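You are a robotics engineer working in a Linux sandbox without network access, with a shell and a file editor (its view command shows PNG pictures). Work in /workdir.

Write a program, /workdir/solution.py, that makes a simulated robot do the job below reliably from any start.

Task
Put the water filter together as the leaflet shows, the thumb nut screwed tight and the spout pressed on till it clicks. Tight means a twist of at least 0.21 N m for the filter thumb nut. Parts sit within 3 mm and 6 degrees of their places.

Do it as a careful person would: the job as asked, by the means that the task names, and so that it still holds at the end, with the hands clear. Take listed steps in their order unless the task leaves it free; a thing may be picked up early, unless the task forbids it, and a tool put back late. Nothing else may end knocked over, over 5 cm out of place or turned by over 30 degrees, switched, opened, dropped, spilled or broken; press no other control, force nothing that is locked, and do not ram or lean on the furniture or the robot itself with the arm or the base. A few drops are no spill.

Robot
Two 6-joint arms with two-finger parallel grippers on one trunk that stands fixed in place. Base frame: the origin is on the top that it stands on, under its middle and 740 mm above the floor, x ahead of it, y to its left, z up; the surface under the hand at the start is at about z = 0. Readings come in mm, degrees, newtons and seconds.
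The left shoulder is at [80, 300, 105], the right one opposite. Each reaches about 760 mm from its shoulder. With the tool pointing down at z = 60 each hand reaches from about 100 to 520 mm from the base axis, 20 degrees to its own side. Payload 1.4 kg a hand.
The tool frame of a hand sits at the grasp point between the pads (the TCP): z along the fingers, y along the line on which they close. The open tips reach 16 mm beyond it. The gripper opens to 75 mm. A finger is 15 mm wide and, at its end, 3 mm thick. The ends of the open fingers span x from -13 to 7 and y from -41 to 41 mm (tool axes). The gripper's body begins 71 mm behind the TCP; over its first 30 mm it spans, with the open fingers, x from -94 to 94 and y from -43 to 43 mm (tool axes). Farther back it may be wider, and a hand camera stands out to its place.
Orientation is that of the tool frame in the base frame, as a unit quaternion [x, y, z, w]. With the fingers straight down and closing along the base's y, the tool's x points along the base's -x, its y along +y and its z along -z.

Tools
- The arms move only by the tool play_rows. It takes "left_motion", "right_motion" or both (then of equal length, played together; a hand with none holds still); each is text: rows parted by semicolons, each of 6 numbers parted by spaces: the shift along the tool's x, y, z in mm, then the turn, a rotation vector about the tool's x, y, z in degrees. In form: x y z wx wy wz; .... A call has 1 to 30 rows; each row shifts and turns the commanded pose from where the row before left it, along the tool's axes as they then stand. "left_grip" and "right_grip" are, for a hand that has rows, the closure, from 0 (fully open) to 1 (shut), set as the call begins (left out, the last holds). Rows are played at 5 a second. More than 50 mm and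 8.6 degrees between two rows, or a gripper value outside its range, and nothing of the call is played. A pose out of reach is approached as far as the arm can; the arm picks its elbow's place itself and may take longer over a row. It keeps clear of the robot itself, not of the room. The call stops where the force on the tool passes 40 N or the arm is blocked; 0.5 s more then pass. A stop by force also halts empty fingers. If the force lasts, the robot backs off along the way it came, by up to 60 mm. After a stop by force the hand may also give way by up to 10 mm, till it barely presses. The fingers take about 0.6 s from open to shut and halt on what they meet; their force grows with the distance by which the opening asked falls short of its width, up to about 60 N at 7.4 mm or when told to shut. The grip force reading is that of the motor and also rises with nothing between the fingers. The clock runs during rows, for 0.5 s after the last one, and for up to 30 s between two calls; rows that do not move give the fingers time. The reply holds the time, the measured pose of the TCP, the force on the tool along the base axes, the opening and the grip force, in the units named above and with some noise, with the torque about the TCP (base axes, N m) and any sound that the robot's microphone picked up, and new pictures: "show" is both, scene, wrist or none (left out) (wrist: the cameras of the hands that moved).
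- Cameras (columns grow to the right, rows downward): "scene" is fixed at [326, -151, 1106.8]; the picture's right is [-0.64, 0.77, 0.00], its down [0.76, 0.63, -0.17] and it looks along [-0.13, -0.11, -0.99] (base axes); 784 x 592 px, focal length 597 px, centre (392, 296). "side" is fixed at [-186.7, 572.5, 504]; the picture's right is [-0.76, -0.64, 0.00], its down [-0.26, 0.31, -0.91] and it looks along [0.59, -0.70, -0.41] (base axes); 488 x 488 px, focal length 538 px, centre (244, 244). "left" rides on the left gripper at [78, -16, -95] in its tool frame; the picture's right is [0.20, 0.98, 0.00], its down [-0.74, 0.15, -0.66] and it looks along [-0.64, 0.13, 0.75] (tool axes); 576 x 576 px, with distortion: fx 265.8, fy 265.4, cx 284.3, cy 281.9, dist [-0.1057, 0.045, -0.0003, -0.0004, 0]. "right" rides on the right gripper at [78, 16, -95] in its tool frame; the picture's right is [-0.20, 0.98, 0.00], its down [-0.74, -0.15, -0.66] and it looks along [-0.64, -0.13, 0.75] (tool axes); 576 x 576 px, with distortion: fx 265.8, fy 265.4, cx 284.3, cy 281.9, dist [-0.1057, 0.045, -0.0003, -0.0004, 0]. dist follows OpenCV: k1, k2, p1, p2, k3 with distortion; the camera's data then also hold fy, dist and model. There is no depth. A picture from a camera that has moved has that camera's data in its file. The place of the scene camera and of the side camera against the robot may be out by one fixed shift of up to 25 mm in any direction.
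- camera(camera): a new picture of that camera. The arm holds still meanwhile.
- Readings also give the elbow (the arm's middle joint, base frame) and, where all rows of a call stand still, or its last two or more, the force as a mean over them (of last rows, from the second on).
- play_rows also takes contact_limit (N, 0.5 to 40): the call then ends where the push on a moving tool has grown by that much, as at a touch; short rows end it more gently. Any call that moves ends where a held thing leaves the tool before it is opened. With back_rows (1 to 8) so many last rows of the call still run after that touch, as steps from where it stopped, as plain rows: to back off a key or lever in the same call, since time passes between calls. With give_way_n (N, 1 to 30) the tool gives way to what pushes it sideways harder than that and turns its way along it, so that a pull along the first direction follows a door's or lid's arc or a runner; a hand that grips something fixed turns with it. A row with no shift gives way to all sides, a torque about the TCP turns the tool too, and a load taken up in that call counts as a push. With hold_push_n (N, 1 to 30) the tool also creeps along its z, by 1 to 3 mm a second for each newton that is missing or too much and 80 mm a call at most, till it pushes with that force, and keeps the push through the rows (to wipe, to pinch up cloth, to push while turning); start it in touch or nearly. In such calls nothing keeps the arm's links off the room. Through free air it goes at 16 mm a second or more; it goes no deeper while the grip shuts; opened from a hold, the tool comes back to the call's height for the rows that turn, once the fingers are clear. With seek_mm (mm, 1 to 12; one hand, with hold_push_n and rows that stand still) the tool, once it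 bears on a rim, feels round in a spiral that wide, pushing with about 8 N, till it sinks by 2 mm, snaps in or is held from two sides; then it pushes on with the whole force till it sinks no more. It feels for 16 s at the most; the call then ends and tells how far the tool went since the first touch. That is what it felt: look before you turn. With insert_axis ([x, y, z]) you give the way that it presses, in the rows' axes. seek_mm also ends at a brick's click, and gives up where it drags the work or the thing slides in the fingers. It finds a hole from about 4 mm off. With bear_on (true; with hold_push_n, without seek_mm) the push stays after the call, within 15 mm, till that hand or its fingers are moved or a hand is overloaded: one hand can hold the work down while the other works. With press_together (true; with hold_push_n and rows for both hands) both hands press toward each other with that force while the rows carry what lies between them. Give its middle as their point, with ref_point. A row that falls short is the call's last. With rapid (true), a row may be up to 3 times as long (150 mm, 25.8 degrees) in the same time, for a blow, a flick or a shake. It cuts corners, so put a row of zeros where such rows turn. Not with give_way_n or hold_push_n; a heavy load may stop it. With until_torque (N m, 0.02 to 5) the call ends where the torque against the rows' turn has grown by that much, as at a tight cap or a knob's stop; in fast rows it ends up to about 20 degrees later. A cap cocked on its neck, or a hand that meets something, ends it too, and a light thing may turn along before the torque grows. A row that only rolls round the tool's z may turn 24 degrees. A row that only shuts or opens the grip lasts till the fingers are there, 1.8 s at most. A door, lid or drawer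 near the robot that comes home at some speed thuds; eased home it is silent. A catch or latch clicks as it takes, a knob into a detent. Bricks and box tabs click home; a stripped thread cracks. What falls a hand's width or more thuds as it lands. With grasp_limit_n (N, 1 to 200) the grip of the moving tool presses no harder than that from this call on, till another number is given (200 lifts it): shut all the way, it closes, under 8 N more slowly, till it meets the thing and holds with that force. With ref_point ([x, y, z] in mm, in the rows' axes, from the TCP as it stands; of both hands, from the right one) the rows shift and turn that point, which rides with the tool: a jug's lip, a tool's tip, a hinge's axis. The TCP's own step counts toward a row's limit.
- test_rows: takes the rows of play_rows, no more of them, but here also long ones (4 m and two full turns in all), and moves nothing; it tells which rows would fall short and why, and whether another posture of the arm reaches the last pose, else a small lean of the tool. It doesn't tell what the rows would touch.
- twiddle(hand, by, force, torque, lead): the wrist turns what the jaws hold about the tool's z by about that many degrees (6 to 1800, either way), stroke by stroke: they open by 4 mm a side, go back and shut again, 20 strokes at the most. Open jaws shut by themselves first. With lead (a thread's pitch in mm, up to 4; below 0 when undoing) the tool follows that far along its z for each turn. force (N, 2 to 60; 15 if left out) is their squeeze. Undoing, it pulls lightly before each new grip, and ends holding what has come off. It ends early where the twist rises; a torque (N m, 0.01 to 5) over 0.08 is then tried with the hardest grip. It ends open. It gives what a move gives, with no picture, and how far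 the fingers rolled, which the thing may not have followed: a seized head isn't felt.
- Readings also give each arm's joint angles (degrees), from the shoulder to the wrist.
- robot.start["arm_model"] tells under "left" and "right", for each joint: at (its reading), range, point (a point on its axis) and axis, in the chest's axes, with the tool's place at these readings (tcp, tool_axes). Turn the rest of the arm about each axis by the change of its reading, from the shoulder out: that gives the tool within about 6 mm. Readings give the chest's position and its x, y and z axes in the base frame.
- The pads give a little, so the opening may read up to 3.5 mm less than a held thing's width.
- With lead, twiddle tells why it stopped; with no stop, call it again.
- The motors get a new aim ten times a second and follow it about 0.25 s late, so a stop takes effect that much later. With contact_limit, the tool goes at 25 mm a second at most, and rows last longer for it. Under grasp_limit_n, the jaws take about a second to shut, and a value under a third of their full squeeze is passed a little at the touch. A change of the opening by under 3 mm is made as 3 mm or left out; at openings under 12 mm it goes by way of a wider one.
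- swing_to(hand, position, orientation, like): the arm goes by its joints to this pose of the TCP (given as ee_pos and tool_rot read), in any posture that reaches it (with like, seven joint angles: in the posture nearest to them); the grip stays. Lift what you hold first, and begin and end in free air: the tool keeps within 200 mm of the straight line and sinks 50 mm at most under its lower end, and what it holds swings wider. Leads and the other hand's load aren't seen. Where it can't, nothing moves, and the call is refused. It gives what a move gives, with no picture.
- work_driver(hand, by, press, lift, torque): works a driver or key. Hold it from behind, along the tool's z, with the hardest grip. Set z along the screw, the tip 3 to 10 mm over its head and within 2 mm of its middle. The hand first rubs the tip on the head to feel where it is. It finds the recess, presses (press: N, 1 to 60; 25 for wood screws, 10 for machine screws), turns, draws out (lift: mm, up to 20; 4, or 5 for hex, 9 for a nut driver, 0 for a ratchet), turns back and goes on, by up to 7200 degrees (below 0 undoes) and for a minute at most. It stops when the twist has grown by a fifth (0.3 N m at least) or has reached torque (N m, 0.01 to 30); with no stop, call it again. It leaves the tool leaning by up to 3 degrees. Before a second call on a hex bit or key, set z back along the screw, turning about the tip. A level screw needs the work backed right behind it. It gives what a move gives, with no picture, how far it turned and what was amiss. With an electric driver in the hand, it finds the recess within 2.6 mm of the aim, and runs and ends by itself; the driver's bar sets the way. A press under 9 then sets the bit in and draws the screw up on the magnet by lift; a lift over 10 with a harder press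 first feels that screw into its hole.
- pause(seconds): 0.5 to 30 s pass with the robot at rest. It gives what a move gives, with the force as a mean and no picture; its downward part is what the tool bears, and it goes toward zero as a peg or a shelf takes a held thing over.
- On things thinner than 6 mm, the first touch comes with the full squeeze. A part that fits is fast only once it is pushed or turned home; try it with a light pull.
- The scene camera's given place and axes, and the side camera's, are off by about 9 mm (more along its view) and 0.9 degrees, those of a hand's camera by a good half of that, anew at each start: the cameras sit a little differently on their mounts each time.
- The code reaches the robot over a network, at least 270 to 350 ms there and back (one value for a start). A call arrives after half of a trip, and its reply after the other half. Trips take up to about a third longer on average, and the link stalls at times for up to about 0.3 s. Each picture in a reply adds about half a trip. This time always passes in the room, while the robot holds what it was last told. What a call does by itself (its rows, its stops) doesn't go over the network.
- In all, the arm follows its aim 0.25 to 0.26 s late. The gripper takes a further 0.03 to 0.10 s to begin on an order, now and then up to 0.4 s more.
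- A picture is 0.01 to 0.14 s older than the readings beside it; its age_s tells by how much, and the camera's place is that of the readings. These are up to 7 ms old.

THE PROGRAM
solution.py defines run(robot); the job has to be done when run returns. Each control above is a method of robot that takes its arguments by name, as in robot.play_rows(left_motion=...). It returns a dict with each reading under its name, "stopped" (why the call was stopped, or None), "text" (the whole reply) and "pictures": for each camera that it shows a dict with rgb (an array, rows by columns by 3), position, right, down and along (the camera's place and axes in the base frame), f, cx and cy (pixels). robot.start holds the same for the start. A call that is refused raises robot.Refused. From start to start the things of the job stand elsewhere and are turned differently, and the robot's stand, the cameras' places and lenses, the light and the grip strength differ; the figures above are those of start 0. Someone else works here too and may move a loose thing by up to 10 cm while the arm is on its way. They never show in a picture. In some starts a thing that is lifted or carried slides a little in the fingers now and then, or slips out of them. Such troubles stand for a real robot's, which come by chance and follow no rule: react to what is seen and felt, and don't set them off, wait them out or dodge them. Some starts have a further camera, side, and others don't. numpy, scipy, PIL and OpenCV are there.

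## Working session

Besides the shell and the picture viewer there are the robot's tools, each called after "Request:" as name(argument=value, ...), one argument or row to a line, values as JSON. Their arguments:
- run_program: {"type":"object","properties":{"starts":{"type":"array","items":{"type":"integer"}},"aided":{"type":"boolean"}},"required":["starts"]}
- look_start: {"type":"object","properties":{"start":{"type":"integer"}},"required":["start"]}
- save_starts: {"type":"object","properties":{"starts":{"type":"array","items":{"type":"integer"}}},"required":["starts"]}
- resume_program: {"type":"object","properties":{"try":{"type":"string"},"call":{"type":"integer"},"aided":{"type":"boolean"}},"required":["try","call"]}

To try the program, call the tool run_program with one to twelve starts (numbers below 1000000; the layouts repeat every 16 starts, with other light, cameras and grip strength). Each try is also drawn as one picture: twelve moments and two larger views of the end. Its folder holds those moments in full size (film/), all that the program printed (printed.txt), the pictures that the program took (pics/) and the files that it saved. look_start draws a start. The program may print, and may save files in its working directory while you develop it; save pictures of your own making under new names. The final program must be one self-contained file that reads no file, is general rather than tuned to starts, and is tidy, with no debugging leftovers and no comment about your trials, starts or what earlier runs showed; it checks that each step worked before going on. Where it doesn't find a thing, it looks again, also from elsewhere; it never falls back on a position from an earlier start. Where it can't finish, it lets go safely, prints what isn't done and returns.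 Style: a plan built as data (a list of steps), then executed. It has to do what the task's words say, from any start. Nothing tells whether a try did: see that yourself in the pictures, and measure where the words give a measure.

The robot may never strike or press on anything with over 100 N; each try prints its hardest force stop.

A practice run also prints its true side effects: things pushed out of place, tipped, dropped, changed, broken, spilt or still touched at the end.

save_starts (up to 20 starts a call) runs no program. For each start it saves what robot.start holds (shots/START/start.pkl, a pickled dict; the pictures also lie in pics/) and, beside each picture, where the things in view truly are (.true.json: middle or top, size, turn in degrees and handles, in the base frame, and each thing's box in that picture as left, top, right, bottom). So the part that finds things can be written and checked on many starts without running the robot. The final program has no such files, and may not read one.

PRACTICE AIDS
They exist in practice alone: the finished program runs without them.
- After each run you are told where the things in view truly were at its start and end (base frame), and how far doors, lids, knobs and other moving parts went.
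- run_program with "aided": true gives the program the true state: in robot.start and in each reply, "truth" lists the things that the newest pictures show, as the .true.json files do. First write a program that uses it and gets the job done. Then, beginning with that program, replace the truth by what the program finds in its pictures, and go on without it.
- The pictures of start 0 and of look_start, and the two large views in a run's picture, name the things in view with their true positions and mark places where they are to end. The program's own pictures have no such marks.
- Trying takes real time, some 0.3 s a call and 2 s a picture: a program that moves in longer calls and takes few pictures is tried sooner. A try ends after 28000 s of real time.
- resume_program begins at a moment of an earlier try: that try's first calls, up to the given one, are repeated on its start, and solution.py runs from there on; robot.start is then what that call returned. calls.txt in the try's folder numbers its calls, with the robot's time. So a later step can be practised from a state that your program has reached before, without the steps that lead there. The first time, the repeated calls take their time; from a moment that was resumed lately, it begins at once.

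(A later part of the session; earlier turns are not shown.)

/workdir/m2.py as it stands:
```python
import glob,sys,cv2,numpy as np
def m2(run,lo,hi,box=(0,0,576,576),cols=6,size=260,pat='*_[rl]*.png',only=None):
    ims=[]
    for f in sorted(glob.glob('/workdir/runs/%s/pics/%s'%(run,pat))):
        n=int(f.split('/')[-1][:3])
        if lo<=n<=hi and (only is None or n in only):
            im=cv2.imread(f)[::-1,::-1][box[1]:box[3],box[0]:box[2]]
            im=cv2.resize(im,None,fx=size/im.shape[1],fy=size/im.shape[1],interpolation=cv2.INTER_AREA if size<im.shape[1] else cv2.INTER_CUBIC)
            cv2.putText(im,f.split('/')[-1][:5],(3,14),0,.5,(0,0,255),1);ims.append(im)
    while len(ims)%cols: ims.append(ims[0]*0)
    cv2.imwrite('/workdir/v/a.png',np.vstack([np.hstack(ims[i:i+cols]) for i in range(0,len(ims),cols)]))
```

```bash
cd /workdir && cat src/c_view.py src/e_sight.py
```

```text
# ---------------------------------------------------------------- pictures

TONES = np.array([[0.3, 0.5, 0.2], [0.8, -0.8, 0.0], [0.35, 0.35, -0.7]], np.float32)


def told_pose(picture):
    u, _, v = np.linalg.svd(np.array([picture["right"], picture["down"], picture["along"]], float).T)
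    return Pose(u @ v, picture["position"])


def sample(image, pixels):
    """Values of an image at an array of (column, row) pairs with two leading axes."""
    return cv2.remap(image, pixels.astype(np.float32), None, cv2.INTER_LINEAR, borderMode=cv2.BORDER_REPLICATE)


def ramp(value, low, high):
    return np.clip((value - low) / (high - low), 0.0, 1.0)


class View:
    """A picture with its lens, prepared for measuring edges and colours."""

    def __init__(self, picture, camera):
        self.rgb, self.camera, self.eye = np.asarray(picture["rgb"]), camera, camera.pose
        self.focal = np.array([picture["f"], picture.get("fy", picture["f"])], float)
        self.centre = np.array([picture["cx"], picture["cy"]], float) - 0.5
        self.radial = np.array(picture.get("dist", [0.0, 0.0])[:2], float)
        self.smooth = cv2.GaussianBlur(self.rgb.astype(np.float32), (0, 0), 0.7)
        self.tones = cv2.transform(np.sqrt(self.smooth + 8.0) * 16.0, TONES)
        self.open = np.pad(np.ones(np.array(self.rgb.shape[:2]) - 8, np.float32), 4)
        self.maps, self.in_front = {}, None

    def project(self, points):
        """Pixels of points given in the camera's axes."""
        flat = points[..., :2] / np.maximum(points[..., 2:], 1.0)
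        r2 = np.minimum(flat[..., :1] ** 2 + flat[..., 1:] ** 2, 4.0)
        return flat * (1 + self.radial[0] * r2 + self.radial[1] * r2 ** 2) * self.focal + self.centre

    def shows(self, points):
        """Which points of the room lie in the picture; for a hand's camera only the near ones count."""
        seen = self.eye.inverse()(points)
        pixels = self.project(seen)
        return ((seen[:, 2] > 40.0) & (np.linalg.norm(seen, axis=1) < (610.0 if self.camera.parent else np.inf))
                & np.all((pixels > 0.0) & (pixels < self.open.shape[::-1]), 1))

    def brightness(self, points):
        """The typical brightness at some points of the room."""
        return np.median(sample(self.smooth, self.project(self.eye.inverse()(points))[None]))

    def trace(self, points, halves):
        """Pixels, half lengths (as vectors) and normals of edge pieces given in the camera's axes."""
        pixels = self.project(points)
        along = (self.project(points + 0.1 * halves) - pixels) * 10.0
        return pixels, along, along[..., ::-1] * [1.0, -1.0] / (np.linalg.norm(along, axis=-1, keepdims=True) + 1e-9)

    def block(self, points):
        """Leave out of all measuring what lies behind the hull of these points (camera's axes)."""
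        hull = cv2.convexHull(np.clip(self.project(points), -3000, 3000).astype(np.int32))
        cv2.fillConvexPoly(self.open, hull, 0.0)
        cv2.polylines(self.open, [hull], True, 0.0, 6)

    def nearest_edges(self, pixels, along, normals, spread, gains):
        """For each piece, the offset of the likeliest edge along its normal and a weight for it."""
        reach = np.ceil(2.5 * spread + 2.0)
        offsets = np.arange(-reach, reach + 0.01, 0.5)
        line = pixels[:, None] + offsets[:, None] * normals[:, None]
        profile = sum(sample(self.smooth, line + k * along[:, None]) for k in np.linspace(-0.8, 0.8, 5)) / 5.0 + 8.0
        profile = (5.3 * profile ** 1.5 / profile.mean(1, keepdims=True)) @ TONES.T * gains
        strength = np.linalg.norm(profile[:, 2:] - profile[:, :-2], axis=-1)
        before, here, after = strength[:, :-2], strength[:, 1:-1], strength[:, 2:]
        peak = (here > before) & (here >= after)
        place = offsets[2:-2] + 0.25 * (before - after) / np.minimum(before - 2 * here + after, -1e-6) * peak
        clear = np.maximum(here ** 2 - 2.0 * sample(self.slopes(gains)[1], pixels[:, None]), 0.0)
        odds = peak * clear / (clear + 16.0) * (1 + here / 30.0) * np.exp(-0.5 * (place / spread) ** 2)
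        pick = np.arange(len(pixels)), np.argmax(odds, 1)
        return place[pick], odds[pick] / (odds.sum(1) + 0.15)

    def slopes(self, gains):
        """Maps of the edges' doubled direction, and of the grain: the energy of slopes that follow no edge."""
        if gains not in self.maps:
            smooth = cv2.GaussianBlur(self.tones, (0, 0), 0.5) * np.float32(gains)
            dx, dy = (cv2.Sobel(smooth, cv2.CV_32F, *d, scale=0.125) for d in ((1, 0), (0, 1)))
            tensor = np.dstack([np.sum(dx * dx - dy * dy, -1), np.sum(2 * dx * dy, -1), np.sum(dx * dx + dy * dy, -1)])
            a, b, energy = cv2.split(cv2.GaussianBlur(tensor, (0, 0), 3.0))
            grain = cv2.erode(energy - np.hypot(a, b), np.ones((9, 9), np.uint8))
            self.maps[gains] = tensor[..., :2] * (self.open / (tensor[..., 2] + 12.0))[..., None], grain
        return self.maps[gains]

    def edge_support(self, pixels, normals, blur, gains):
        """Up to 1 for each piece: how clearly an edge with that normal runs through it."""
        if (gains, blur) not in self.maps:
            self.maps[gains, blur] = cv2.GaussianBlur(self.slopes(gains)[0], (0, 0), blur) * np.hypot(1.0, blur / 2.0)
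        field = sample(self.maps[gains, blur], pixels)
        nx, ny = normals[..., 0], normals[..., 1]
        return np.clip(field[..., 0] * (nx * nx - ny * ny) + field[..., 1] * 2 * nx * ny, -0.1, 1.0)

    def colours(self):
        """For each colour name, a map of how well the pixels answer to it."""
        if "colours" not in self.maps:
            pixels = self.smooth[::6, ::6].reshape(-1, 3)
            light = pixels.mean(1)
            plain = (np.ptp(pixels, axis=1) < 0.25 * light) & (light > np.median(light))
            grey = np.median(pixels[plain], axis=0) if plain.any() else np.full(3, 170.0)
            hue, rich, value = cv2.split(cv2.cvtColor((self.smooth + 5.0) / grey.astype(np.float32), cv2.COLOR_RGB2HSV))
            dull = ramp(rich, 0.6, 0.4)
            self.maps["colours"] = {
                "red": ramp(np.abs(wrap(hue)), 22, 12) * ramp(rich, 0.25, 0.45),
                "orange": ramp(np.abs(hue - 30), 20, 13) * ramp(rich, 0.3, 0.5),
                "blue": ramp(np.abs(hue - 218), 30, 18) * ramp(rich, 0.3, 0.5),
                "white": ramp(value, 0.8, 1.1) * ramp(rich, 0.3, 0.2),
                "black": ramp(value, 0.55, 0.3) * dull,
                "slate": ramp(value, 0.9, 0.7) * ramp(value, 0.1, 0.2) * dull * ramp(np.abs(hue - 205), 70, 45)}
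        return self.maps["colours"]


# ---------------------------------------------------------------- fitting shapes to pictures

def lying(shift, yaw=0.0, tilt=0.03):
    """The uncertainty of a thing that rests on a level surface."""
    return np.array([shift, shift, 0.1, tilt, tilt, yaw])


class Thing(Frame):
    def __init__(self, belief, kind, pose, spread, parent=None, shape=None):
        super().__init__(belief, pose, spread, parent)
        self.kind, self.shape = kind, shape or SHAPES[kind]
        self.match = self.shown = 0.0
        self.found = self.confirmed = self.doubted = self.fallen = False
        self.clues, self.hints = [], []
        self.home, self.stray, self.pointing = pose.origin, 0.0, np.zeros(3)

    def doubt(self):
        """Note that it is not where it was, though probably within `stray` of its `home`."""
        if not self.doubted:
            self.clues, self.hints = [], []
        self.doubted = True

    def standing(self):
        """Whether it rests on the table or on other things, and is not in a hand."""
        return self.parent is None or isinstance(self.parent, Thing)

    def middle(self):
        return self.pose(self.shape.height / 2.0 * EZ)


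class Outline:
    """The edge pieces of one thing that show in a view, and how they move with the belief."""

    def __init__(self, view, thing, others):
        eye, pose = view.camera.pose, thing.pose
        points, facing = thing.shape.facing(pose.inverse()(eye.origin))
        points = pose(points)
        seen = eye.inverse()(points)
        unblocked = sample(view.open, view.project(seen)[None])[0] > 0.99
        free = facing & (seen[:, 2] > 15.0) & (unblocked | (thing is view.in_front))
        for other in others:
            if free.any() and other.shape.tubes:
                back = other.pose.inverse()
                slack = -0.7 if other is thing or thing.parent is other or thing.parent is other.parent is not None else 2.0
                free[free] = ~other.shape.hides(back(eye.origin), back(points[free]), slack)
        self.thing, self.count, self.share = thing, free.sum(), free.sum() / max(facing.sum(), 1)
        if self.count:
            halves = thing.shape.pieces[free, 3:6] @ pose.axes.T @ eye.axes
            self.pixels, self.along, self.normals = view.trace(seen[free], halves)
            if thing.kind == "base" and np.linalg.norm(self.along, axis=1).sum() > 125.0:
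                self.share = max(self.share, 0.3)
            slopes = np.stack([view.project(seen[free] + 0.01 * axis) - self.pixels for axis in eye.axes], -1) * 100.0
            lever = (points[free] - pose.origin)[:, None]
            relative = thing.jacobian() - levered(view.camera.jacobian(), pose.origin - eye.origin)
            self.motion = np.concatenate([slopes, np.radians(np.cross(lever, slopes))], -1) @ relative


def outlines(view, things, others):
    found = [Outline(view, thing, others) for thing in things]
    return [outline for outline in found if outline.count >= 10]


def coat_factor(view, shape, pixels_of):
    """Between 0.25 and 1: how well the picture has the shape's colours at `pixels_of` its spots."""
    factor = 1.0
    for colour, spots in shape.coats:
        coat = sample(view.colours()[colour], pixels_of(spots)).mean(1)
        factor = factor * (0.25 + 0.75 * ramp(coat, 0.05, 0.65)) ** (1.0 / len(shape.coats))
    return factor


def rough_step(cover, view, lines):
    """A draw from the belief that lays some outlines onto the picture's edges, by sampling."""
    random = np.random.default_rng(len(lines))
    values, vectors = np.linalg.eigh(cover)
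    root = vectors * np.sqrt(np.maximum(values, 0.0))
    picks = [random.permutation(line.count)[:max(120 // len(lines), 36)] for line in lines]
    motions = [line.motion[pick] @ root for line, pick in zip(lines, picks)]
    across = np.vstack([np.einsum("ka,kan->kn", line.normals[pick], motion) for line, pick, motion in zip(lines, picks, motions)])
    _, sizes, ways = np.linalg.svd(across / np.sqrt(len(across)), False)
    if np.linalg.norm(sizes) < 0.7:
        return np.zeros(len(root))
    sizes, ways = sizes[sizes > 0.2][:7], ways[sizes > 0.2][:7]
    best, width = np.zeros((1, len(sizes))), np.full(len(sizes), 1.4)
    for blur in [b for b in (6.0, 6.0, 4.0, 3.0, 2.0) if b < 1.5 * np.linalg.norm(sizes)] + [1.4, 1.0, 0.7]:
        centres = best[random.integers(len(best), size=1500)]
        draws = np.vstack([best, centres + random.normal(size=centres.shape) * width])
        score = 0.0
        for line, pick, motion in zip(lines, picks, motions):
            shifts = (draws @ (motion @ ways.T).reshape(-1, len(sizes)).T).reshape(len(draws), -1, 2)
            support = view.edge_support(line.pixels[pick] + shifts, line.normals[pick], blur, line.thing.shape.gains).mean(1)
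            if sizes[0] > 6.0:
                seen = view.camera.pose.inverse() * line.thing.pose
                support *= coat_factor(view, line.thing.shape, lambda spots: view.project(seen(spots)) + shifts.mean(1)[:, None])
            score = score + support / len(lines)
        best = draws[np.argsort(0.004 * np.sum(draws ** 2, 1) - score)[:30]]
        width = np.minimum(0.7, (0.5 if blur < 6.0 else 0.8) * blur / sizes)
    return root @ ways.T @ best[0]


def refine(belief, view, things, others, prior, total, spreads):
    """Gauss-Newton on the edges, the belief being `total` away from its prior; gives both anew."""
    cover = prior
    for spread in spreads:
        rows, offsets, weights = [], [], []
        for line in outlines(view, things, others):
            offset, weight = view.nearest_edges(line.pixels, line.along, line.normals, spread, line.thing.shape.gains)
            line.thing.match = np.mean((np.abs(offset) < 1.2 * spread) * ramp(weight, 0.2, 0.6))
            rows.append(np.einsum("ka,kan->kn", line.normals, line.motion))
            offsets.append(offset)
            weights.append(weight / (line.thing.shape.fuzz ** 2 * (1.0 + line.count / 25.0)))
        if not rows:
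            break
        rows, offsets, weights = np.vstack(rows), np.concatenate(offsets), np.concatenate(weights)
        step = np.zeros(len(total))
        for _ in range(3):
            weighted = rows.T * (weights / (1.0 + ((offsets - rows @ step) / (0.7 * spread)) ** 2))
            cover = np.linalg.solve(np.eye(len(total)) + prior @ (weighted @ rows), prior)
            step = cover @ (weighted @ (offsets + rows @ total)) - total
        belief.shift(step)
        total = total + step
    view.eye = view.camera.pose
    return (cover + cover.T) / 2.0, total


def absorb(belief, view, things, others):
    """Match the things all together and the rest one by one; update the belief with those found."""
    prior, total, found = belief.cover.copy(), np.zeros(len(belief.cover)), []
    for thing in things:
        line = Outline(view, thing, others)
        thing.match, thing.found = 0.0, False
        near = np.linalg.norm(thing.pose(0.7 * thing.shape.height * EZ) - view.eye.origin) < 1.7 * view.focal[0]
        thing.shown = line.share * (near and line.count >= 16 and not (thing.fallen and thing.doubted))
    shown = sorted((thing for thing in things if thing.shown > 0.25), key=lambda thing: (thing.kind in FAINT, thing.kind == "tray", thing.shown < 0.7))
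    trusted = [thing for thing in shown if thing.standing() and not thing.doubted and (thing.confirmed or thing.kind != "tray")]
    tries = [(trusted, 0.0)] + [([thing], 0.0) for thing in shown]
    tries += [([thing], 1.0) for thing in shown if thing.shown > 0.5 and not thing.parent]
    for group, nudge in tries:
        lines = outlines(view, [thing for thing in group if not thing.found], others)
        if not lines:
            continue
        group, extra = [line.thing for line in lines], np.zeros(len(total))
        extra[group[0].slots] = (nudge * lying(4.0, 5.0 * group[0].shape.turned)) ** 2
        loose = belief.cover + np.diag(extra)
        step = rough_step(loose, view, lines)
        belief.shift(step)
        cover, step = refine(belief, view, group, others, loose, step, (1.6, 1.1, 0.8))
        good = [line.thing for line in lines if line.thing.match > line.thing.shape.least + 0.1 * nudge + max(5.0 / line.count - 0.15, 0.0)]
        if 2 * len(good) < len(group):
            belief.shift(-step)
            continue
        if len(good) < len(group):
            cover, step = refine(belief, view, good, others, loose, step, (1.0, 0.8))
        belief.cover, prior, total, found = cover, prior + np.diag(extra), total + step, found + good
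        for thing in good:
            thing.found = True
    belief.cover, _ = refine(belief, view, found, others, prior, total, (1.0, 0.8))


def unexplained(view, things):
    """The same view with the things that are known left out."""
    rest = copy(view)
    rest.open, rest.maps = view.open.copy(), {"colours": view.colours()}
    for thing in things:
        points = (view.eye.inverse() * thing.pose)(thing.shape.pieces[:, :3])
        if thing.kind == "tray":
            for point, pixel in zip(points, view.project(points)):
                if point[2] > 40.0:
                    radius = int(1.0 + 8.0 * view.focal[0] / np.linalg.norm(point))
                    cv2.circle(rest.open, pixel.astype(int), radius, 0.0, -1)
        elif thing.kind not in ("ribs", "spout") and points[:, 2].min() > 20.0:
            rest.block(points[(thing.shape.pieces[:, 2] < 40.0) | (thing.kind != "base")])
    return rest


def likeness(views, shape, axes, origins, blur, most):
    """How well some views show the shape at each of some places that lie close together.

    The lower, middle and upper third of the outline all have to show; `blur` is in mm.
    """
    support, room, count = np.zeros((3, len(origins), 3))
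    for view in views:
        eye = view.eye
        back = eye.inverse()
        points, facing = shape.facing(axes.T @ (eye.origin - origins.mean(0)))
        pick = np.flatnonzero(facing)
        pick = pick[np.argsort(shape.pieces[pick, 2], kind="stable")][np.linspace(0, len(pick) - 1, most).astype(int)]
        pixels, _, normals = view.trace(back(origins[:, None] + points[pick] @ axes.T), shape.pieces[pick, 3:6] @ axes.T @ eye.axes)
        scale = view.focal[0] / np.linalg.norm(eye.origin - origins.mean(0))
        width = 2.0 ** np.round(np.log2(np.clip(blur * scale, 0.5, 8.0)))
        free = sample(view.open, pixels)
        coat = coat_factor(view, shape, lambda spots: view.project(back(origins[:, None] + spots @ axes.T)))
        edges = view.edge_support(pixels, normals, width, shape.gains) * free
        support += (edges.T * coat).T.reshape(len(origins), 3, -1).mean(2)
        room += free.reshape(len(origins), 3, -1).mean(2)
        count += 1.0
    return np.prod(np.maximum(support / np.maximum(room, 0.7 * count ** 0.7), 0.02), 1) ** (1.0 / 3.0)


def sightings(views, shape, posture, low, high, rest):
    """The best places (score, pose) for a shape in a posture between two corners, best first.

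    `rest` turns points of the table into the places at which the thing could stand there.
    """
    def scores(origins, yaw, blur, most):
        pose = Pose(turn(EZ, yaw)) * posture
        return likeness(views, shape, pose.axes, origins + pose.origin, blur * step, most)

    span = shape.turns if posture is UPRIGHT else (360.0, 12.0 if shape.height > 50.0 else 30.0)
    turns = np.arange(0.0, *span) if span else np.zeros(1)
    step = float(np.clip(shape.radius / 6.0, 3.0 if posture is UPRIGHT else 5.0, 12.0))
    tile = np.mgrid[:16, :16, :1].reshape(3, -1).T * step
    seeds = []
    for corner in np.mgrid[low[0]:high[0]:16 * step, low[1]:high[1]:16 * step].reshape(2, -1).T:
        origins = tile + at_height(corner, 0.0)
        origins = rest(origins[np.all(origins[:, :2] < high[:2], 1)])
        origins = origins[views[-1].shows(origins)]
        for yaw in turns if len(origins) else ():
            score = scores(origins, yaw, 0.4, 48)
            seeds += [(score[k], origins[k], yaw) for k in np.argsort(-score)[:3]]
    seeds.sort(key=lambda seed: -seed[0])
    tried, found = [], []
    for _, origin, yaw in seeds:
        if len(found) < 8 and all(np.linalg.norm(origin - o) > 2.5 * step or abs(wrap(yaw - y)) > 65.0 for o, y in tried):
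            tried.append((origin, yaw))
            for share, blur, wide in ((0.5, 0.2, 2), (0.2, 0.08, 10), (0.08, 0.0, 2)):
                origins = origin + (np.mgrid[-2:3, -2:3, :1].reshape(3, -1).T * share * step)
                yaws = yaw + (np.arange(-wide, wide + 1) * share * span[1] if span else turns)
                table = np.array([scores(origins, y, blur, 150) for y in yaws])
                i, k = np.unravel_index(np.argmax(table), table.shape)
                origin, yaw = origins[k], yaws[i]
            found.append((table.max(), Pose(turn(EZ, yaw), origin) * posture))
    return sorted(found, key=lambda pair: -pair[0])
```

```bash
cd /workdir && sed -i "s/n=int(f.split('\/')\[-1\]\[:3\])/n=int(f.split('\/')[-1].split('_')[0])/" m2.py && ls runs/045_start77/pics | grep png | sort -n | sed -n 55,110p | tr '\n' ' '; python3 -c "
from m2 import m2
m2('045_start77',150,215,cols=6,size=250)"
```

```text
180_right.png 183_right.png 185_right.png 190_right.png 193_right.png 195_right.png 196_right.png 201_right.png 203_right.png 208_right.png 210_right.png 212_right.png 214_right.png 220_right.png 222_right.png 226_right.png 230_right.png 232_right.png 236_right.png 237_scene.png 239_right.png 240_scene.png 242_right.png 244_right.png 248_right.png 251_right.png 256_right.png 258_right.png 262_right.png 263_scene.png 265_right.png 266_scene.png 268_right.png 269_scene.png 272_left.png 273_scene.png 275_left.png 279_right.png 284_right.png 287_right.png 289_right.png 293_right.png 294_scene.png 296_right.png 297_scene.png 299_right.png 300_scene.png 303_left.png 304_scene.png 306_left.png 310_right.png 315_right.png 318_right.png 321_right.png 322_scene.png 324_right.png 
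```

View /workdir/v/a.png

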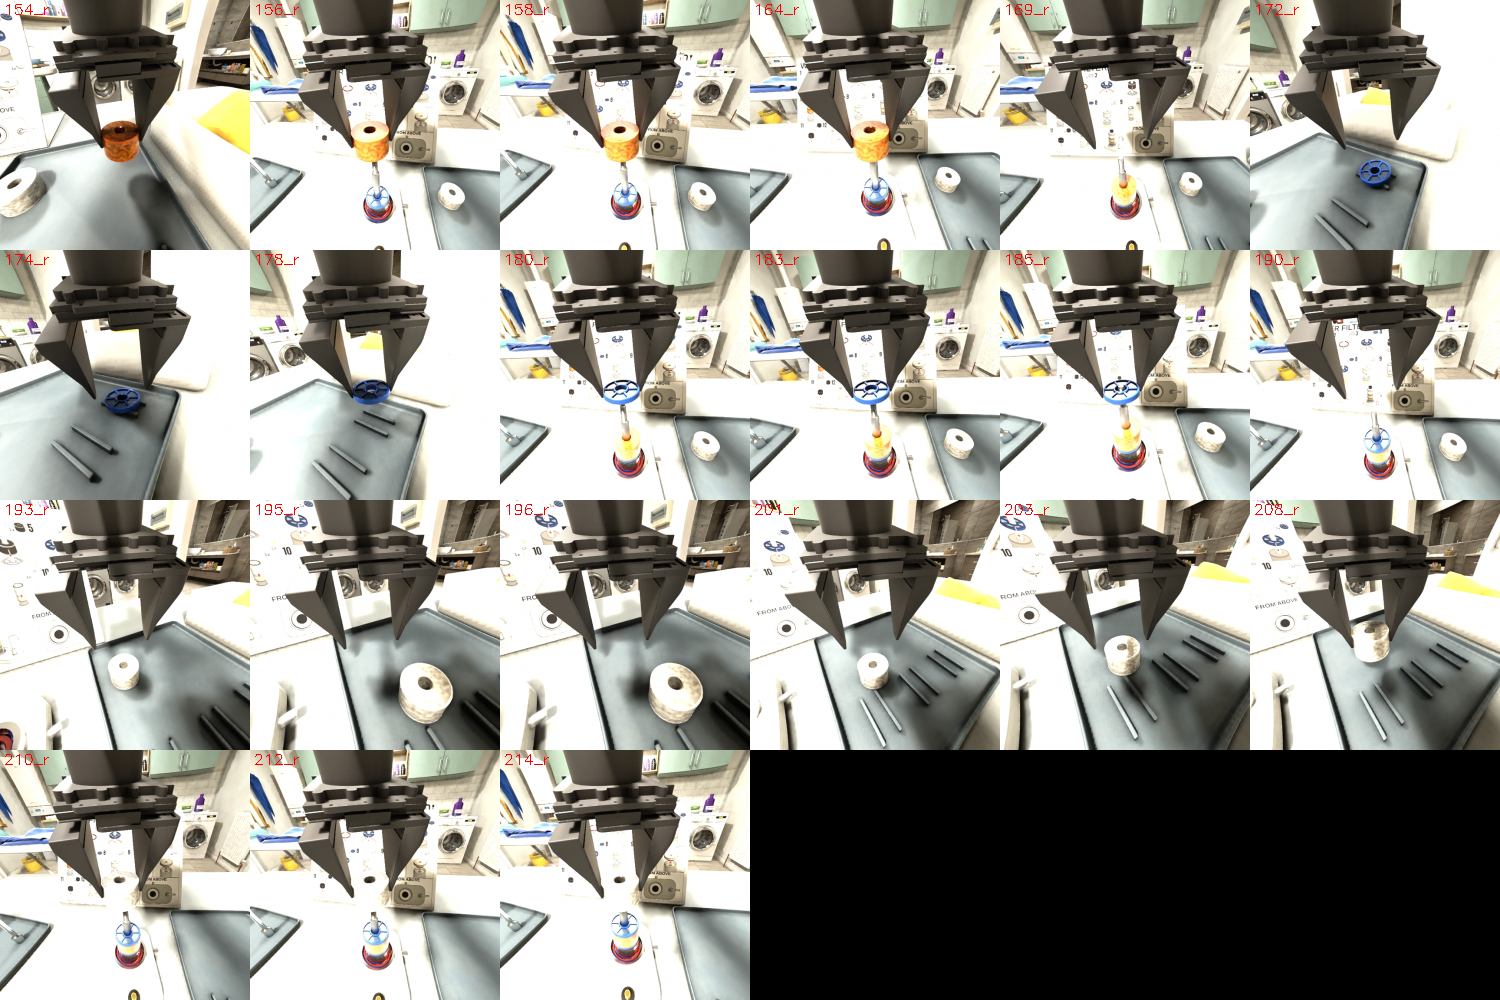

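```bash
cd /workdir && cat src/d_shapes.py | sed -n 1,175p
```

```text
# ---------------------------------------------------------------- shapes

class Shape:
    """Edges of a thing as short pieces, and the upright tubes that it fills.

    A piece with a radius is the outline of a round bar. An edge shows where one of its two
    faces is turned to the camera; a soft edge only where the other one is turned away.
    `gains` weigh the steps in brightness, red to green and yellow to blue at its edges,
    `fuzz` is the error of their place in pixels, and `least` the share of them that has to match.
    """

    def __init__(self, height, radius, turns=None, gains=(1.0, 1.0, 1.0), fuzz=0.5, least=0.55):
        self.height, self.radius, self.gains, self.fuzz, self.least = height, radius, gains, fuzz, least
        self.turns, self.turned = turns, turns is not None
        self.pieces = np.zeros((0, 14))
        self.tubes = []
        self.hull = []
        self.coats = []
        self.postures = []

    def curve(self, points, radius=0.0, faces=None):
        points = np.asarray(points, float)
        half = np.diff(points, axis=0) / 2.0
        outward = np.cross(half, EZ) / np.linalg.norm(half, axis=1, keepdims=True)
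        normals = {"up": EZ + 0 * half, "down": -EZ + 0 * half, "out": outward, "in": -outward, "any": 0 * half}
        first, second, *soft = (faces or "any any").split()
        for signed in (radius, -radius) if radius else (0.0,):
            rows = np.c_[points[:-1] + half, half, np.full(len(half), signed), normals[first], normals[second], np.full(len(half), len(soft))]
            self.pieces = np.vstack([self.pieces, rows])
        return self

    def circle(self, radius, z, faces=None, x=0.0, bar=0.0, density=1.3):
        count = int(np.clip(radius * density, 10, 40))
        return self.curve([heading(a) * radius / np.cos(np.pi / count) + [x, 0.0, z]
                           for a in np.linspace(0.0, 360.0, count + 1)], bar, faces)

    def bar(self, radius, low, high, x=0.0, step=6.0):
        count = max(int((high - low) / step + 0.5), 1)
        return self.curve([[x, 0.0, z] for z in np.linspace(low, high, count + 1)], radius)

    def solid(self, radius, low, high, x=0.0, bore=0.0):
        self.tubes.append((x, bore, radius, low, high))
        return self

    def post(self, radius, low, high, x=0.0, bore=0.0, foot="out down", chamfer=0.0):
        self.bar(radius, low, high, x).circle(radius - chamfer, high, "up out", x)
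        if foot:
            self.circle(radius - chamfer, low, foot, x)
        if bore:
            self.circle(bore, high, "up up", x)
        return self.solid(radius, low, high, x, bore)

    def oblong(self, length, width, corner, z, faces, x=0.0, step=8.0):
        """A rectangle with round corners."""
        points = []
        for k, (sx, sy) in enumerate([(1, 1), (-1, 1), (-1, -1), (1, -1)]):
            centre = np.array([x + sx * (length / 2 - corner), sy * (width / 2 - corner), z])
            points += [centre + corner * heading(90 * k + a) for a in np.linspace(0, 90, 6)]
            side = (width if k % 2 else length) - 2 * corner
            shares = np.linspace(0, side, int(side / step) + 1)[1:-1]
            points += list(points[-1] + np.outer(shares, heading(90 * k + 180)))
        return self.curve(points + points[:1], 0.0, faces)

    def paint(self, colour, radii, z, x=0.0, count=8):
        """Points on circles at which the thing has this colour."""
        self.coats.append((colour, np.array([heading(a + 20.0 * r) * r + [x, 0.0, z] for r in radii
                                             for a in np.arange(count) * 360.0 / count])))
        return self

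    def bulk(self, radius, low, high, x=0.0):
        """Room that the hand has to keep out of, though it hides nothing."""
        self.hull.append((x, 0.0, radius, low, high))
        return self

    def topples(self, height, tilt=90.0, spins=(0.0,)):
        """It may also lie on its side, with the middle of its axis at this height."""
        self.postures = [Pose(turn(EY, tilt) @ turn(EZ, spin), height * EZ) * Pose(None, -self.height / 2.0 * EZ) for spin in spins]
        return self

    def facing(self, eye):
        """Edge points and whether they show, for an eye given in the shape's own axes."""
        middle, half, radius = self.pieces[:, :3], self.pieces[:, 3:6], self.pieces[:, 6:7]
        sight = eye - middle
        sight = sight / np.linalg.norm(sight, axis=-1, keepdims=True)
        across = np.cross(half, sight)
        breadth = np.linalg.norm(across, axis=-1, keepdims=True)
        away, toward = np.sort([np.sum(sight * self.pieces[:, k:k + 3], -1) for k in (7, 10)], axis=0)
        turned = (toward > 0.08) & ((away < 0.05) | (self.pieces[:, 13] == 0.0))
        plain = ~self.pieces[:, 7:].any(1)
        slanted = breadth[..., 0] > 0.25 * np.linalg.norm(half, axis=1)
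        return middle + radius * across / (breadth + 1e-9), (plain | turned) & slanted

    def hides(self, eye, points, slack):
        """Which of the points, given in the shape's own axes, lie behind its tubes."""
        hidden = np.zeros(len(points), bool)
        ray = eye - points
        ray[:, 2] += 1e-9
        for x, inner, outer, low, high in self.tubes:
            ends = np.sort((np.array([[low - slack], [high + slack]]) - points[:, 2]) / ray[:, 2], axis=0)
            ends = np.clip(ends, 0.0, 1.0)
            flat = points[:, :2] - [x, 0.0]
            nearest = np.clip(-np.sum(flat * ray[:, :2], 1) / np.sum(ray[:, :2] ** 2, 1), *ends)
            reach = [np.linalg.norm(flat + t[:, None] * ray[:, :2], axis=1) for t in (*ends, nearest)]
            hidden |= (ends[1] > ends[0]) & (reach[2] < outer + slack) & (np.maximum(*reach[:2]) > inner - slack)
        return hidden


def tray_shape():
    shape = Shape(18.0, 110.0, (180.0, 7.5), (0.5, 0.5, 0.5))
    shape.oblong(225.4, 265.9, 13.0, 17.6, "in in", step=14.0).oblong(223.2, 265.5, 13.0, 0.7, "out out", step=14.0)
    return shape.paint("slate", (35, 70, 100), TRAY_FLOOR, count=12)


def cartridge(colour, radius, bore):
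    return Shape(30.0, 22.0).post(radius, 0.2, 29.8, bore=bore).paint(colour, (11, 17), 30.0).topples(radius)


def disc_shape():
    shape = Shape(7.0, 22.0, gains=(0.3, 1.0, 2.0)).bar(22.1, 1.0, 6.0).solid(22.0, 0.6, 6.85, bore=6.5)
    shape.circle(22.0, 6.85, "up out soft", density=2.0).circle(21.85, 0.6, "out down", density=2.0)
    return shape.paint("blue", (8, 20), 7.0)


def sleeve_shape():
    shape = Shape(116.0, 28.0, gains=(2.5, 2.5, 2.5), fuzz=1.3, least=0.46).bar(28.0, 0.0, 115.0)
    return shape.circle(27.8, 115.3).circle(27.9, 0.0, "out out").bulk(28.0, 0.0, 116.0).topples(28.0)


def plate_shape():
    """The base without its rod."""
    shape = Shape(164.0, 70.0, (360.0, 15.0))
    shape.oblong(149.2, 99.4, 26.0, 20.1, "up out", 19.5).oblong(148.0, 98.8, 26.0, 0.2, "out out", 19.5)
    shape.post(35.0, 22.0, 31.9, bore=30.4, foot="out out")
    shape.post(3.1, 27.0, 38.7, NIPPLE, foot=None).circle(9.9, 25.5, "up up", NIPPLE)
    shape.paint("white", (41,), 22.0).paint("white", (17,), 22.0, NIPPLE)
    return shape.bulk(55.0, 0.0, 22.0).bulk(55.0, 0.0, 22.0, 42.0)


def base_shape():
    shape = plate_shape().bar(5.9, 28.0, 131.0).circle(5.8, 131.0, "up out soft").solid(5.9, 28.0, 131.0)
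    return shape.bar(3.9, 137.0, 162.0).circle(3.9, 134.6, "out out").circle(3.0, 164.0, "up out").solid(3.9, 131.0, 163.5)


def spout_shape():
    shape = Shape(120.0, 14.0, (360.0, 30.0)).bar(8.8, 0.0, 24.0).solid(8.8, 0.0, 24.0)
    shape.circle(8.7, 0.2, "out down", density=3.2).circle(8.8, 24.2, "up out", density=2.3)
    shape.bar(3.7, 30.0, 96.0, step=11.0).solid(3.7, 24.0, 102.0)
    shape.bar(3.7, 88.0, 96.0, 40.4).circle(3.7, 87.5, "out down", 40.4).solid(3.7, 87.5, 102.0, 40.4)
    arch = np.array([[20.2 - 20.2 * np.cos(a), 0.0, 96.0 + 20.2 * np.sin(a)] for a in np.linspace(0, np.pi, 11)])
    for x, _, z in arch[2:-2]:
        shape.solid(3.2, z - 2.5, z + 2.5, x)
    shape.curve(arch, 3.7).bulk(4.0, 108.0, 119.0, 11.0).bulk(4.0, 108.0, 119.0, 29.0)
    return shape.topples(6.9, 93.0, (90.0, -90.0))


def finger_shape(gap, side):
    """The outlines of both fingers as the hand's own camera sees them."""
    lines = [(-1, (-4.3, 0.4, 17.9), (-55.6, -2.6, -39.0), 20), (-1, (4.9, -7.3, -9.3), (4.8, -3.1, 13.9), 6),
             (-1, (5.1, -25.1, -53.2), (5.2, -8.7, -14.4), 16), (-1, (4.8, -25.4, -60.4), (4.9, -25.3, -54.4), 4),
             (1, (-49.7, 2.1, -33.4), (-7.6, -0.5, 13.1), 18), (1, (-4.5, 0.0, 15.5), (3.4, 0.1, 15.8), 3),
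             (1, (5.2, 2.9, 13.5), (5.3, 6.9, -9.8), 8), (1, (5.6, 8.3, -14.7), (5.6, 22.1, -47.4), 14),
             (1, (4.6, 23.6, -50.1), (4.3, 23.9, -62.7), 6)]
    shape = Shape(0.0, 0.0)
    for finger, start, end, count in lines:
        shape.curve((np.linspace(start, end, count + 1) + [0.0, finger * gap / 2, 0.0]) * [1, side, 1])
    return shape


def hand_blocks(gap):
    """The hand as a few convex blocks, in the tool's axes."""
    tip = np.array([[-5, 0, 17], [5, 0, 17], [5, 3.5, 17], [-5, 3.5, 17], [6, 9, -12], [-60, 0, -42], [6, 0, -72]])
    root = np.array([[6, 9, -12], [6, 26, -53], [6, 27, -72], [-60, 0, -42], [-60, 25, -72], [-75, 0, -72], [6, 0, -72]])
    body = np.array([[x, y, z] for x in (-94, 0) for y in (-60, -30, 0, 30, 60) for z in (-62, -110)], float)
    return [(block + [0, gap / 2, 0]) * [1, finger, 1] for block in (tip, root) for finger in (-1, 1)] + [body]
```

```bash
cd /workdir && python3 -c "
from m2 import m2
m2('045_start77',216,280,cols=5,size=300,only=[220,222,226,230,232,236,239,242,272,275])"; cat src/g_cell.py
```

```text
# ---------------------------------------------------------------- the work place

TABLE = np.array([[80.0, -800.0], [540.0, 750.0]])
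ON_RIBS = ("ring", "disc")
ON_TABLE = ("tray", "base")
PARKING = {"left": 26.0, "right": -70.0}


def thing_balls(thing):
    """A thing as small balls just under its skin, in its holder's axes."""
    points = [[x, 0.0, z] + (outer - 2.0) * heading(a) for x, _, outer, low, high in thing.shape.tubes + thing.shape.hull
              for z in np.linspace(low + 2.0, high - 2.0, int((high - low) / 25.0) + 2) for a in np.arange(0.0, 360.0, 700.0 / outer)]
    return np.c_[thing.local(np.array(points)), np.full(len(points), 2.0)]


def room_to(thing, points):
    """How far each point is from a thing."""
    local = thing.pose.inverse()(points)
    if thing.kind == "tray":
        out = np.max(np.abs(local[:, :2]) - [111.0, 131.0], 1)
        rim = np.hypot(np.maximum(np.abs(out) - 4.0, 0.0), np.maximum(local[:, 2] - 19.0, 0.0))
        return np.where(out < 0.0, np.minimum(rim, local[:, 2] - TRAY_FLOOR), rim)
    if thing.kind == "ribs":
        return np.linalg.norm(np.maximum(np.abs(np.abs(local) - [9.0, 0.0, 0.0]) - [1.5, 28.0, RIBS], 0.0), axis=1)
    x, _, outer, low, high = np.array(thing.shape.tubes + thing.shape.hull).T[:, :, None]
    out, up = np.hypot(local[:, 0] - x, local[:, 1]) - outer, np.maximum(local[:, 2] - high, low - local[:, 2])
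    return np.min(np.hypot(np.maximum(out, 0.0), np.maximum(up, 0.0)) + np.minimum(np.maximum(out, up), 0.0), 0)


def self_room(q, balls):
    """How far the hand's balls are from the arm's own foot and upper arm."""
    elbow, _, tool = Kinematics.chain(q)
    points, room = tool(balls[:, :3]), np.inf
    for start, end, radius in ((-105.0 * EZ, np.zeros(3), 58.0), (20.0 * heading(q[0]), elbow, 50.0)):
        share = np.clip((points - start) @ (end - start) / np.sum((end - start) ** 2), 0.0, 1.0)
        apart = np.linalg.norm(points - start - np.outer(share, end - start), axis=1)
        room = min(room, np.min(apart - balls[:, 3]) - radius)
    return room


class Cell:
    """The robot and the things around it: looking, and getting about without touching."""

    WANTED = (("tray", "tray", "base"),
              ("ring", "disc", "disc", "disc", "carbon cartridge", "resin cartridge", "mineral cartridge", "lid", "nut"),
              ("sleeve",), ("spout",))

    def __init__(self, robot):
        self.robot, self.belief = robot, Belief()
        self.arms = [Arm(robot, self.belief, name) for name in ("left", "right")]
        self.arms[0].other, self.arms[1].other = self.arms[::-1]
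        self.scene = Frame(self.belief, told_pose(robot.start["pictures"]["scene"]), [18.0, 18.0, 20.0, 0.8, 0.8, 0.8])
        self.resting = {arm.name: arm.balls(self.roost(arm, PARKING[arm.name])) for arm in self.arms}
        self.things = []
        self.unseen = [Thing(self.belief, kind, Pose(), np.zeros(6)) for kind in sum(self.WANTED, ())]

    def all(self, kind):
        return [thing for thing in self.things if thing.kind == kind]

    # -- looking

    def picture(self, arm):
        """A new view from a hand's camera, with the hand itself left out."""
        arm.send([arm.command], show="wrist")
        view = View(arm.reply["pictures"].pop(arm.name), arm.camera)
        if arm.gap > OPEN - 1.0 and arm.finger_looks < 4:
            absorb(self.belief, view, [arm.fingers], [])
            arm.finger_looks += arm.fingers.found
        for block in hand_blocks(arm.gap):
            view.block(arm.camera.local.inverse()(block))
        view.in_front = arm.held if arm.gap > 28.0 else None
        return view

    def look(self, arm):
        """Bring all that a hand's camera shows up to date."""
        view = self.picture(arm)
        self.belief.loosen(arm.slots[:6], np.full(6, 0.02))
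        things = [thing for thing in self.things if thing.kind != "ribs"]
        loose = [thing for thing in things if not thing.parent]
        for thing in loose:
            thing.loosen(lying(0.15, 0.05 * thing.shape.turned, 0.6 if thing.kind == "spout" else 0.03))
        absorb(self.belief, view, things, self.things)
        for thing in loose:
            riders = [other for other in self.things if other.parent is thing and other.shown > 0.25]
            thing.found |= 2 * sum(other.found for other in riders) > len(riders)
            if thing.found:
                self.confirm(thing)
            elif thing.shown > 0.6 or sum(other.shown for other in riders) > 1.2:
                thing.doubt()
        self.gather(view)
        return view

    def overview(self):
        """Search the scene camera's picture, with the arms left out."""
        view = View(self.robot.camera(camera="scene")["pictures"]["scene"], self.scene)
        cube = np.mgrid[-1:2:2, -1:2:2, -1:2:2].reshape(3, -1).T
        for arm in self.arms:
            joints = arm.foot.pose(arm.linkage()[0][[0, 2, 3]])
            for a, b in zip(joints, [*joints[1:], arm.pose.origin]):
                view.block(self.scene.pose.inverse()(np.vstack([a + 35.0 * cube, b + 35.0 * cube])))
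        self.gather(view)
        return view

    def confirm(self, thing):
        """Note that a close look has shown a thing; a ring or disc is first seen on two ribs that run along its tray."""
        if thing.kind in ON_RIBS and not thing.confirmed and thing.pose.origin[2] > RIBS - 2.0:
            self.things.append(Thing(self.belief, "ribs", Pose(None, at_height(thing.pose.origin, 0.0)), np.zeros(6)))
        for ribs in self.all("ribs"):
            ribs.local.axes = min(self.all("tray"), key=lambda tray: np.linalg.norm(tray.pose.origin - ribs.pose.origin)).pose.axes
        thing.confirmed, thing.doubted, thing.home, thing.stray = True, False, thing.pose.origin, 150.0

    # -- searching

    def on_tray(self, points, margin=0.0):
        return np.any([np.all(np.abs(tray.pose.inverse()(points)[..., :2]) < np.array([108.0, 128.0]) - margin, -1)
                       for tray in self.all("tray")] or [np.zeros(points.shape[:-1], bool)], 0)

    def places(self, thing, points):
        """The places over these points of the table at which a thing could stand."""
        laid_out = not thing.confirmed and thing.kind not in ON_TABLE
        free = self.on_tray(points, 8.0) if laid_out else np.ones(len(points), bool)
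        floor = RIBS if laid_out and thing.kind in ON_RIBS else TRAY_FLOOR
        z = np.where(self.on_tray(points) & (thing.kind not in ON_TABLE), floor, 0.0)
        for other in self.things:
            apart = np.linalg.norm((points - other.pose.origin)[:, :2], axis=1)
            rival = other is not thing and (other.kind == "tray") == (thing.kind == "tray")
            if other.kind == "ribs" and thing.kind not in ON_TABLE:
                z[apart < 12.0] = RIBS
            elif rival and not other.parent and not other.doubted:
                free &= apart > 0.85 * (other.shape.radius + thing.shape.radius)
        return (points * [1.0, 1.0, 0.0] + np.outer(z, EZ))[free]

    def traces(self, thing, view):
        """Good sightings of a thing; the clear sleeve and the shiny spout take several close views."""
        views, least = [view], 0.42
        if thing.kind == "tray":
            least = 0.36 if view.camera is self.scene else 0.55
        if thing.kind in FAINT:
            if view.camera is self.scene:
                return []
            views = thing.clues = (thing.clues + [view])[-3:]
            least = {"sleeve": (0.52, 0.42, 0.4), "spout": (1.0, 0.42, 0.37)}[thing.kind][len(views) - 1]
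        known = [other for other in self.things if other.standing() and not other.doubted and thing.kind not in ON_TABLE]
        low, high = thing.home + [[-thing.stray], [thing.stray]] if thing.confirmed else TABLE
        stacked = thing.kind == "base" and any(other.parent is thing for other in self.things)
        shape = SHAPES["plate"] if stacked else thing.shape
        views, rest = [unexplained(each, known) for each in views], partial(self.places, thing)
        upright = sightings(views, shape, UPRIGHT, low, high, rest)
        found, thing.hints = [(score, pose) for score, pose in upright if score > least], thing.hints + upright[:1]
        if thing.confirmed and view.camera is not self.scene and len(thing.clues) != 1:
            found += [(score - 0.08, pose) for posture in shape.postures
                      for score, pose in sightings(views[-1:], shape, posture, low, high, rest) if score > 0.44]
        return found

    def gather(self, view):
        """Search a view for what has not been seen yet or is no longer where it was; the clearest first."""
        for kinds in self.WANTED:
            sought = [thing for thing in self.unseen + [thing for thing in self.things if thing.doubted] if thing.kind in kinds]
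            offers = [(score, thing, pose) for thing in sought for score, pose in self.traces(thing, view)]
            for score, thing, pose in sorted(offers, key=lambda offer: -offer[0] - 0.05 * offer[1].doubted):
                if thing in sought and len(self.places(thing, pose.origin[None])):
                    sought.remove(thing)
                    self.adopt(view, thing, pose)
                    note("spotted", thing.kind, "%.2f" % score, thing.pose.origin, "%.0f" % bearing(thing.pose.axes[:, 0]))

    def adopt(self, view, thing, pose):
        """Take a thing to be where a search has shown it. A lying nut's ends look alike: it points as it last did."""
        if thing.kind == "nut" and pose.axes[:, 2] @ thing.pointing < 0.0:
            pose = pose * Pose(turn(EX, 180.0), 21.5 * EZ)
        thing.fallen = pose.toppled() or thing.fallen and thing.kind in ON_RIBS
        thing.put(pose, lying(60.0, 20.0 * thing.shape.turned))
        if thing.fallen:
            thing.loosen([0.0, 0.0, 3.0, 5.0, 5.0, 5.0], thing.middle())
        if thing in self.unseen:
            self.unseen.remove(thing)
            self.things.append(thing)
        self.belief.cover, _ = refine(self.belief, view, [thing], self.things, self.belief.cover,
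                                      np.zeros(len(self.belief.cover)), (1.3, 1.0, 0.8))
        pixel = np.linalg.norm(view.eye.origin - pose.origin) / view.focal[0]
        thing.loosen(pixel * (lying(3.5, 0.8) if thing.kind == "tray" else lying(0.4, 0.3 * thing.shape.turned)))
        thing.doubted, thing.clues = False, []

    def lookouts(self, thing):
        """Take one view after another in which a thing may show: where it was or seemed to be, then all round."""
        holder = next((arm for arm in self.arms if arm.held), None)

        def tour(centres, swings):
            for centre in centres:
                for swing in swings:
                    yield self.inspect(at_height(centre, 20.0), swing, holder)
                yield self.overview()

        def from_afar():
            for arm, out in product([holder] if holder else self.arms[::-1], (-40.0, -10.0, 20.0)):
                self.perch(arm, out * arm.side)
                yield self.overview()
                yield self.look(arm)

        if thing.confirmed:
            yield from tour([thing.home], (0.0, 60.0, -60.0))
            yield from tour([thing.home + 0.8 * thing.stray * heading(a) for a in range(0, 360, 60)], (0.0,))
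        elif thing.kind in ON_TABLE:
            yield from from_afar()
        yield from tour([pose.origin for _, pose in sorted(thing.hints, key=lambda hint: -hint[0])[:1]], (45.0, -45.0, 0.0))
        yield from tour([tray.pose([x, y, 0.0]) for tray in self.all("tray") for x in (-50.0, 50.0) for y in (-60.0, 60.0)], (40.0, -40.0))
        yield from from_afar()

    def hunt(self, thing):
        """Look from here and there till a thing is found."""
        views = self.lookouts(thing)
        while thing in self.unseen or thing.doubted:
            if next(views, "none left") == "none left":
                raise Trouble("the %s is nowhere to be seen" % thing.kind)

    # -- getting about

    def clearance(self, arm, pose, gap=None, skip=()):
        """The least distance of the hand, and of what it holds, from the table, the things and the other arm.

        Far behind the tips the hand's place is less sure, so its first millimetres from a part count for little.
        The same goes for the room to the right of the trays, where household things may stand.
        A held thing is taken to have slid down in the fingers by a fifth of its height.
        """
        balls = hand_balls(arm.gap if gap is None else gap, arm.side)
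        if arm.held and arm.held not in skip:
            balls = np.vstack([balls, thing_balls(arm.held) - np.r_[0.2 * arm.held.shape.height * pose.axes[2], 0.0]])
        points, berth = pose(balls[:, :3]), np.clip(0.1 * (TIPS[2] - balls[:, 2]), 0.0, 7.0)
        room = np.minimum(points[:, 2], np.linalg.norm(points[:, :2], axis=1) - 55.0)
        for thing in self.things:
            if thing.standing() and thing not in skip:
                apart = room_to(thing, points)
                unsure = np.clip(0.92 * (apart - balls[:, 3]), 0.0, berth) * (thing.kind not in ON_TABLE)
                room = np.minimum(room, apart - unsure)
        beyond = min((tray.pose.origin[1] for tray in self.all("tray")), default=TABLE[0, 1]) - 143.0
        apart = np.maximum(points[:, 1] - beyond, points[:, 2] - 92.0)
        room = np.minimum(room, apart - np.clip(0.97 * (apart - balls[:, 3]), 0.0, 16.0))
        others = self.resting[arm.other.name]
        room = np.minimum(room, np.min(np.linalg.norm(points[:, None] - others[:, :3], axis=2) - others[:, 3], 1) - 45.0)
        return np.min(room - balls[:, 3])

    def ease(self, arm, pose):
        """Degrees to the nearest joint stop, or less where the wrist's axes line up or the hand nears its own arm."""
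        q = arm.aim(pose)
        return min(Kinematics.margin(q), 78.0 - abs(q[4]), self_room(q, hand_balls(OPEN, arm.side)[::2]) / 2.0)

    def raised(self, arm, pose, z):
        """The pose lifted to a height, leaning outward as far as the wrist needs there."""
        across = heading(bearing(pose.origin - arm.stand) - 90.0)
        poses = [Pose(turn(across, lean) @ pose.axes, at_height(pose.origin, max(z, pose.origin[2]))) for lean in range(0, 60, 2)]
        return max(poses, key=lambda each: min(Kinematics.margin(arm.aim(each)), 3.5))

    def lifts(self, arm, end):
        """(cost, pose) for an end of a route and for ever higher poses over it; to tilt a held thing costs most."""
        poses = [self.raised(arm, end, z) for z in np.arange(end.origin[2] + 15.0, 330.0, 20.0)]
        rates = [0.1, 5.0 if arm.held else 0.5]
        return [(0.0, end)] + [(np.linalg.norm(pose.minus(end).reshape(2, 3), axis=1) @ rates, pose)
                               for pose in poses if Kinematics.margin(arm.aim(pose)) > -3.0]

    def route(self, arm, goal):
        """Joint angles that take the hand up, across and down to a pose; only near the ends may the room be tight."""
        start, best, balls = arm.pose, (np.inf, None), hand_balls(OPEN, arm.side)[::2]
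        ends = [(end.origin, self.clearance(arm, end) - 1.5) for end in (start, goal)]

        @cache
        def lack(*q):
            pose = arm.reached(np.array(q))
            needed = min(22.0, *(room + 0.3 * np.linalg.norm((pose.origin - origin)[:2]) for origin, room in ends))
            return max(needed - min(self.clearance(arm, pose), self_room(np.array(q), balls) + 15.0), 0.0)

        options = [(a + b, first, last) for (a, first), (b, last) in product(self.lifts(arm, start), self.lifts(arm, goal))]
        for cost, first, last in sorted(options, key=lambda option: option[0]):
            if cost > best[0] - 4.0:
                break
            a, b = arm.aim(first), arm.aim(last)
            count = int(max(np.abs(b - a).max() / 5.5, np.linalg.norm(last.origin - first.origin) / 32.0)) + 2
            up = arm.line(start, first, 25.0)[:-2] if first is not start else []
            across = [a + (b - a) * share for share in np.sin(np.linspace(0, np.pi / 2, count + 3)[1:]) ** 2]
            down = arm.line(last, goal, 25.0) if last is not goal else []
            checks = up + down + list(np.linspace(a, b, 2 * count))
            if all(cost + lack(*q) ** 2 < best[0] for q in checks):
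                best = cost + max(lack(*q) for q in checks) ** 2, up + across + down
        return best[1]

    def travel(self, arm, goal, **options):
        """Take the hand to a pose in free air, with the other arm out of the way."""
        if self.ease(arm, goal) < -3.0:
            raise Mishap("the %s arm does not reach far enough" % arm.name)
        self.park(arm.other)
        arm.follow(self.route(arm, goal), **options)

    def rise(self, arm, z=225.0):
        """Straight up out of whatever stands around the hand."""
        start = arm.pose
        if start.origin[2] < z - 5.0:
            count = int((z - start.origin[2]) / 16.0) + 2
            arm.follow([arm.aim(self.raised(arm, start, each)) for each in np.linspace(start.origin[2], z, count)[1:]])

    def roost(self, arm, out):
        return Pose(attitude(out, 28.0), at_height(arm.stand + 200.0 * heading(out), 250.0))

    def perch(self, arm, out):
        self.travel(arm, self.roost(arm, out))

    def park(self, arm):
        if not arm.parked:
            arm.follow(self.route(arm, self.roost(arm, PARKING[arm.name])))
            arm.parked = True

    def vantage(self, arm, point, swing):
        """A pose from which the hand's camera looks down at a point, about `swing` off the way out from its arm."""
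        choices, outward = [], bearing(point - arm.stand)
        for lean, roll, aside in product(np.arange(6.0, 52.0, 8.0), np.arange(-110.0, 111.0, 20.0), np.arange(-80.0, 81.0, 20.0)):
            axes = attitude(outward + aside, lean) @ turn(EZ, roll)
            eye = Pose(axes) * arm.camera.local
            for tilt, height in product((28.0, 18.0), (230.0, 185.0)):
                ray = eye.axes @ turn(EX, tilt) @ EZ
                pose = Pose(axes, point - eye.origin - ray * (point[2] - height - eye.origin[2]) / ray[2])
                twisted = abs(wrap(bearing(pose.origin - arm.stand) - outward - aside))
                choices.append((6.0 * ray[2] - tilt / 15.0 - height / 60.0 + abs(wrap(bearing(ray) - outward - swing)) / 20.0 + twisted / 40.0, pose))
        return next((pose for _, pose in sorted(choices, key=lambda choice: choice[0])
                     if self.ease(arm, pose) > 4.0 and self.clearance(arm, pose) > 20.0), None)

    def inspect(self, point, swing=0.0, arm=None):
        """Look down at a point, with a hand that is busy or else with the one that suits best."""
        for arm in [arm] if arm else sorted(self.arms, key=lambda arm: abs(np.linalg.norm(point - arm.stand) - 400.0)):
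            pose = self.vantage(arm, point, swing)
            if pose:
                self.travel(arm, pose)
                return self.look(arm)
        return None
```

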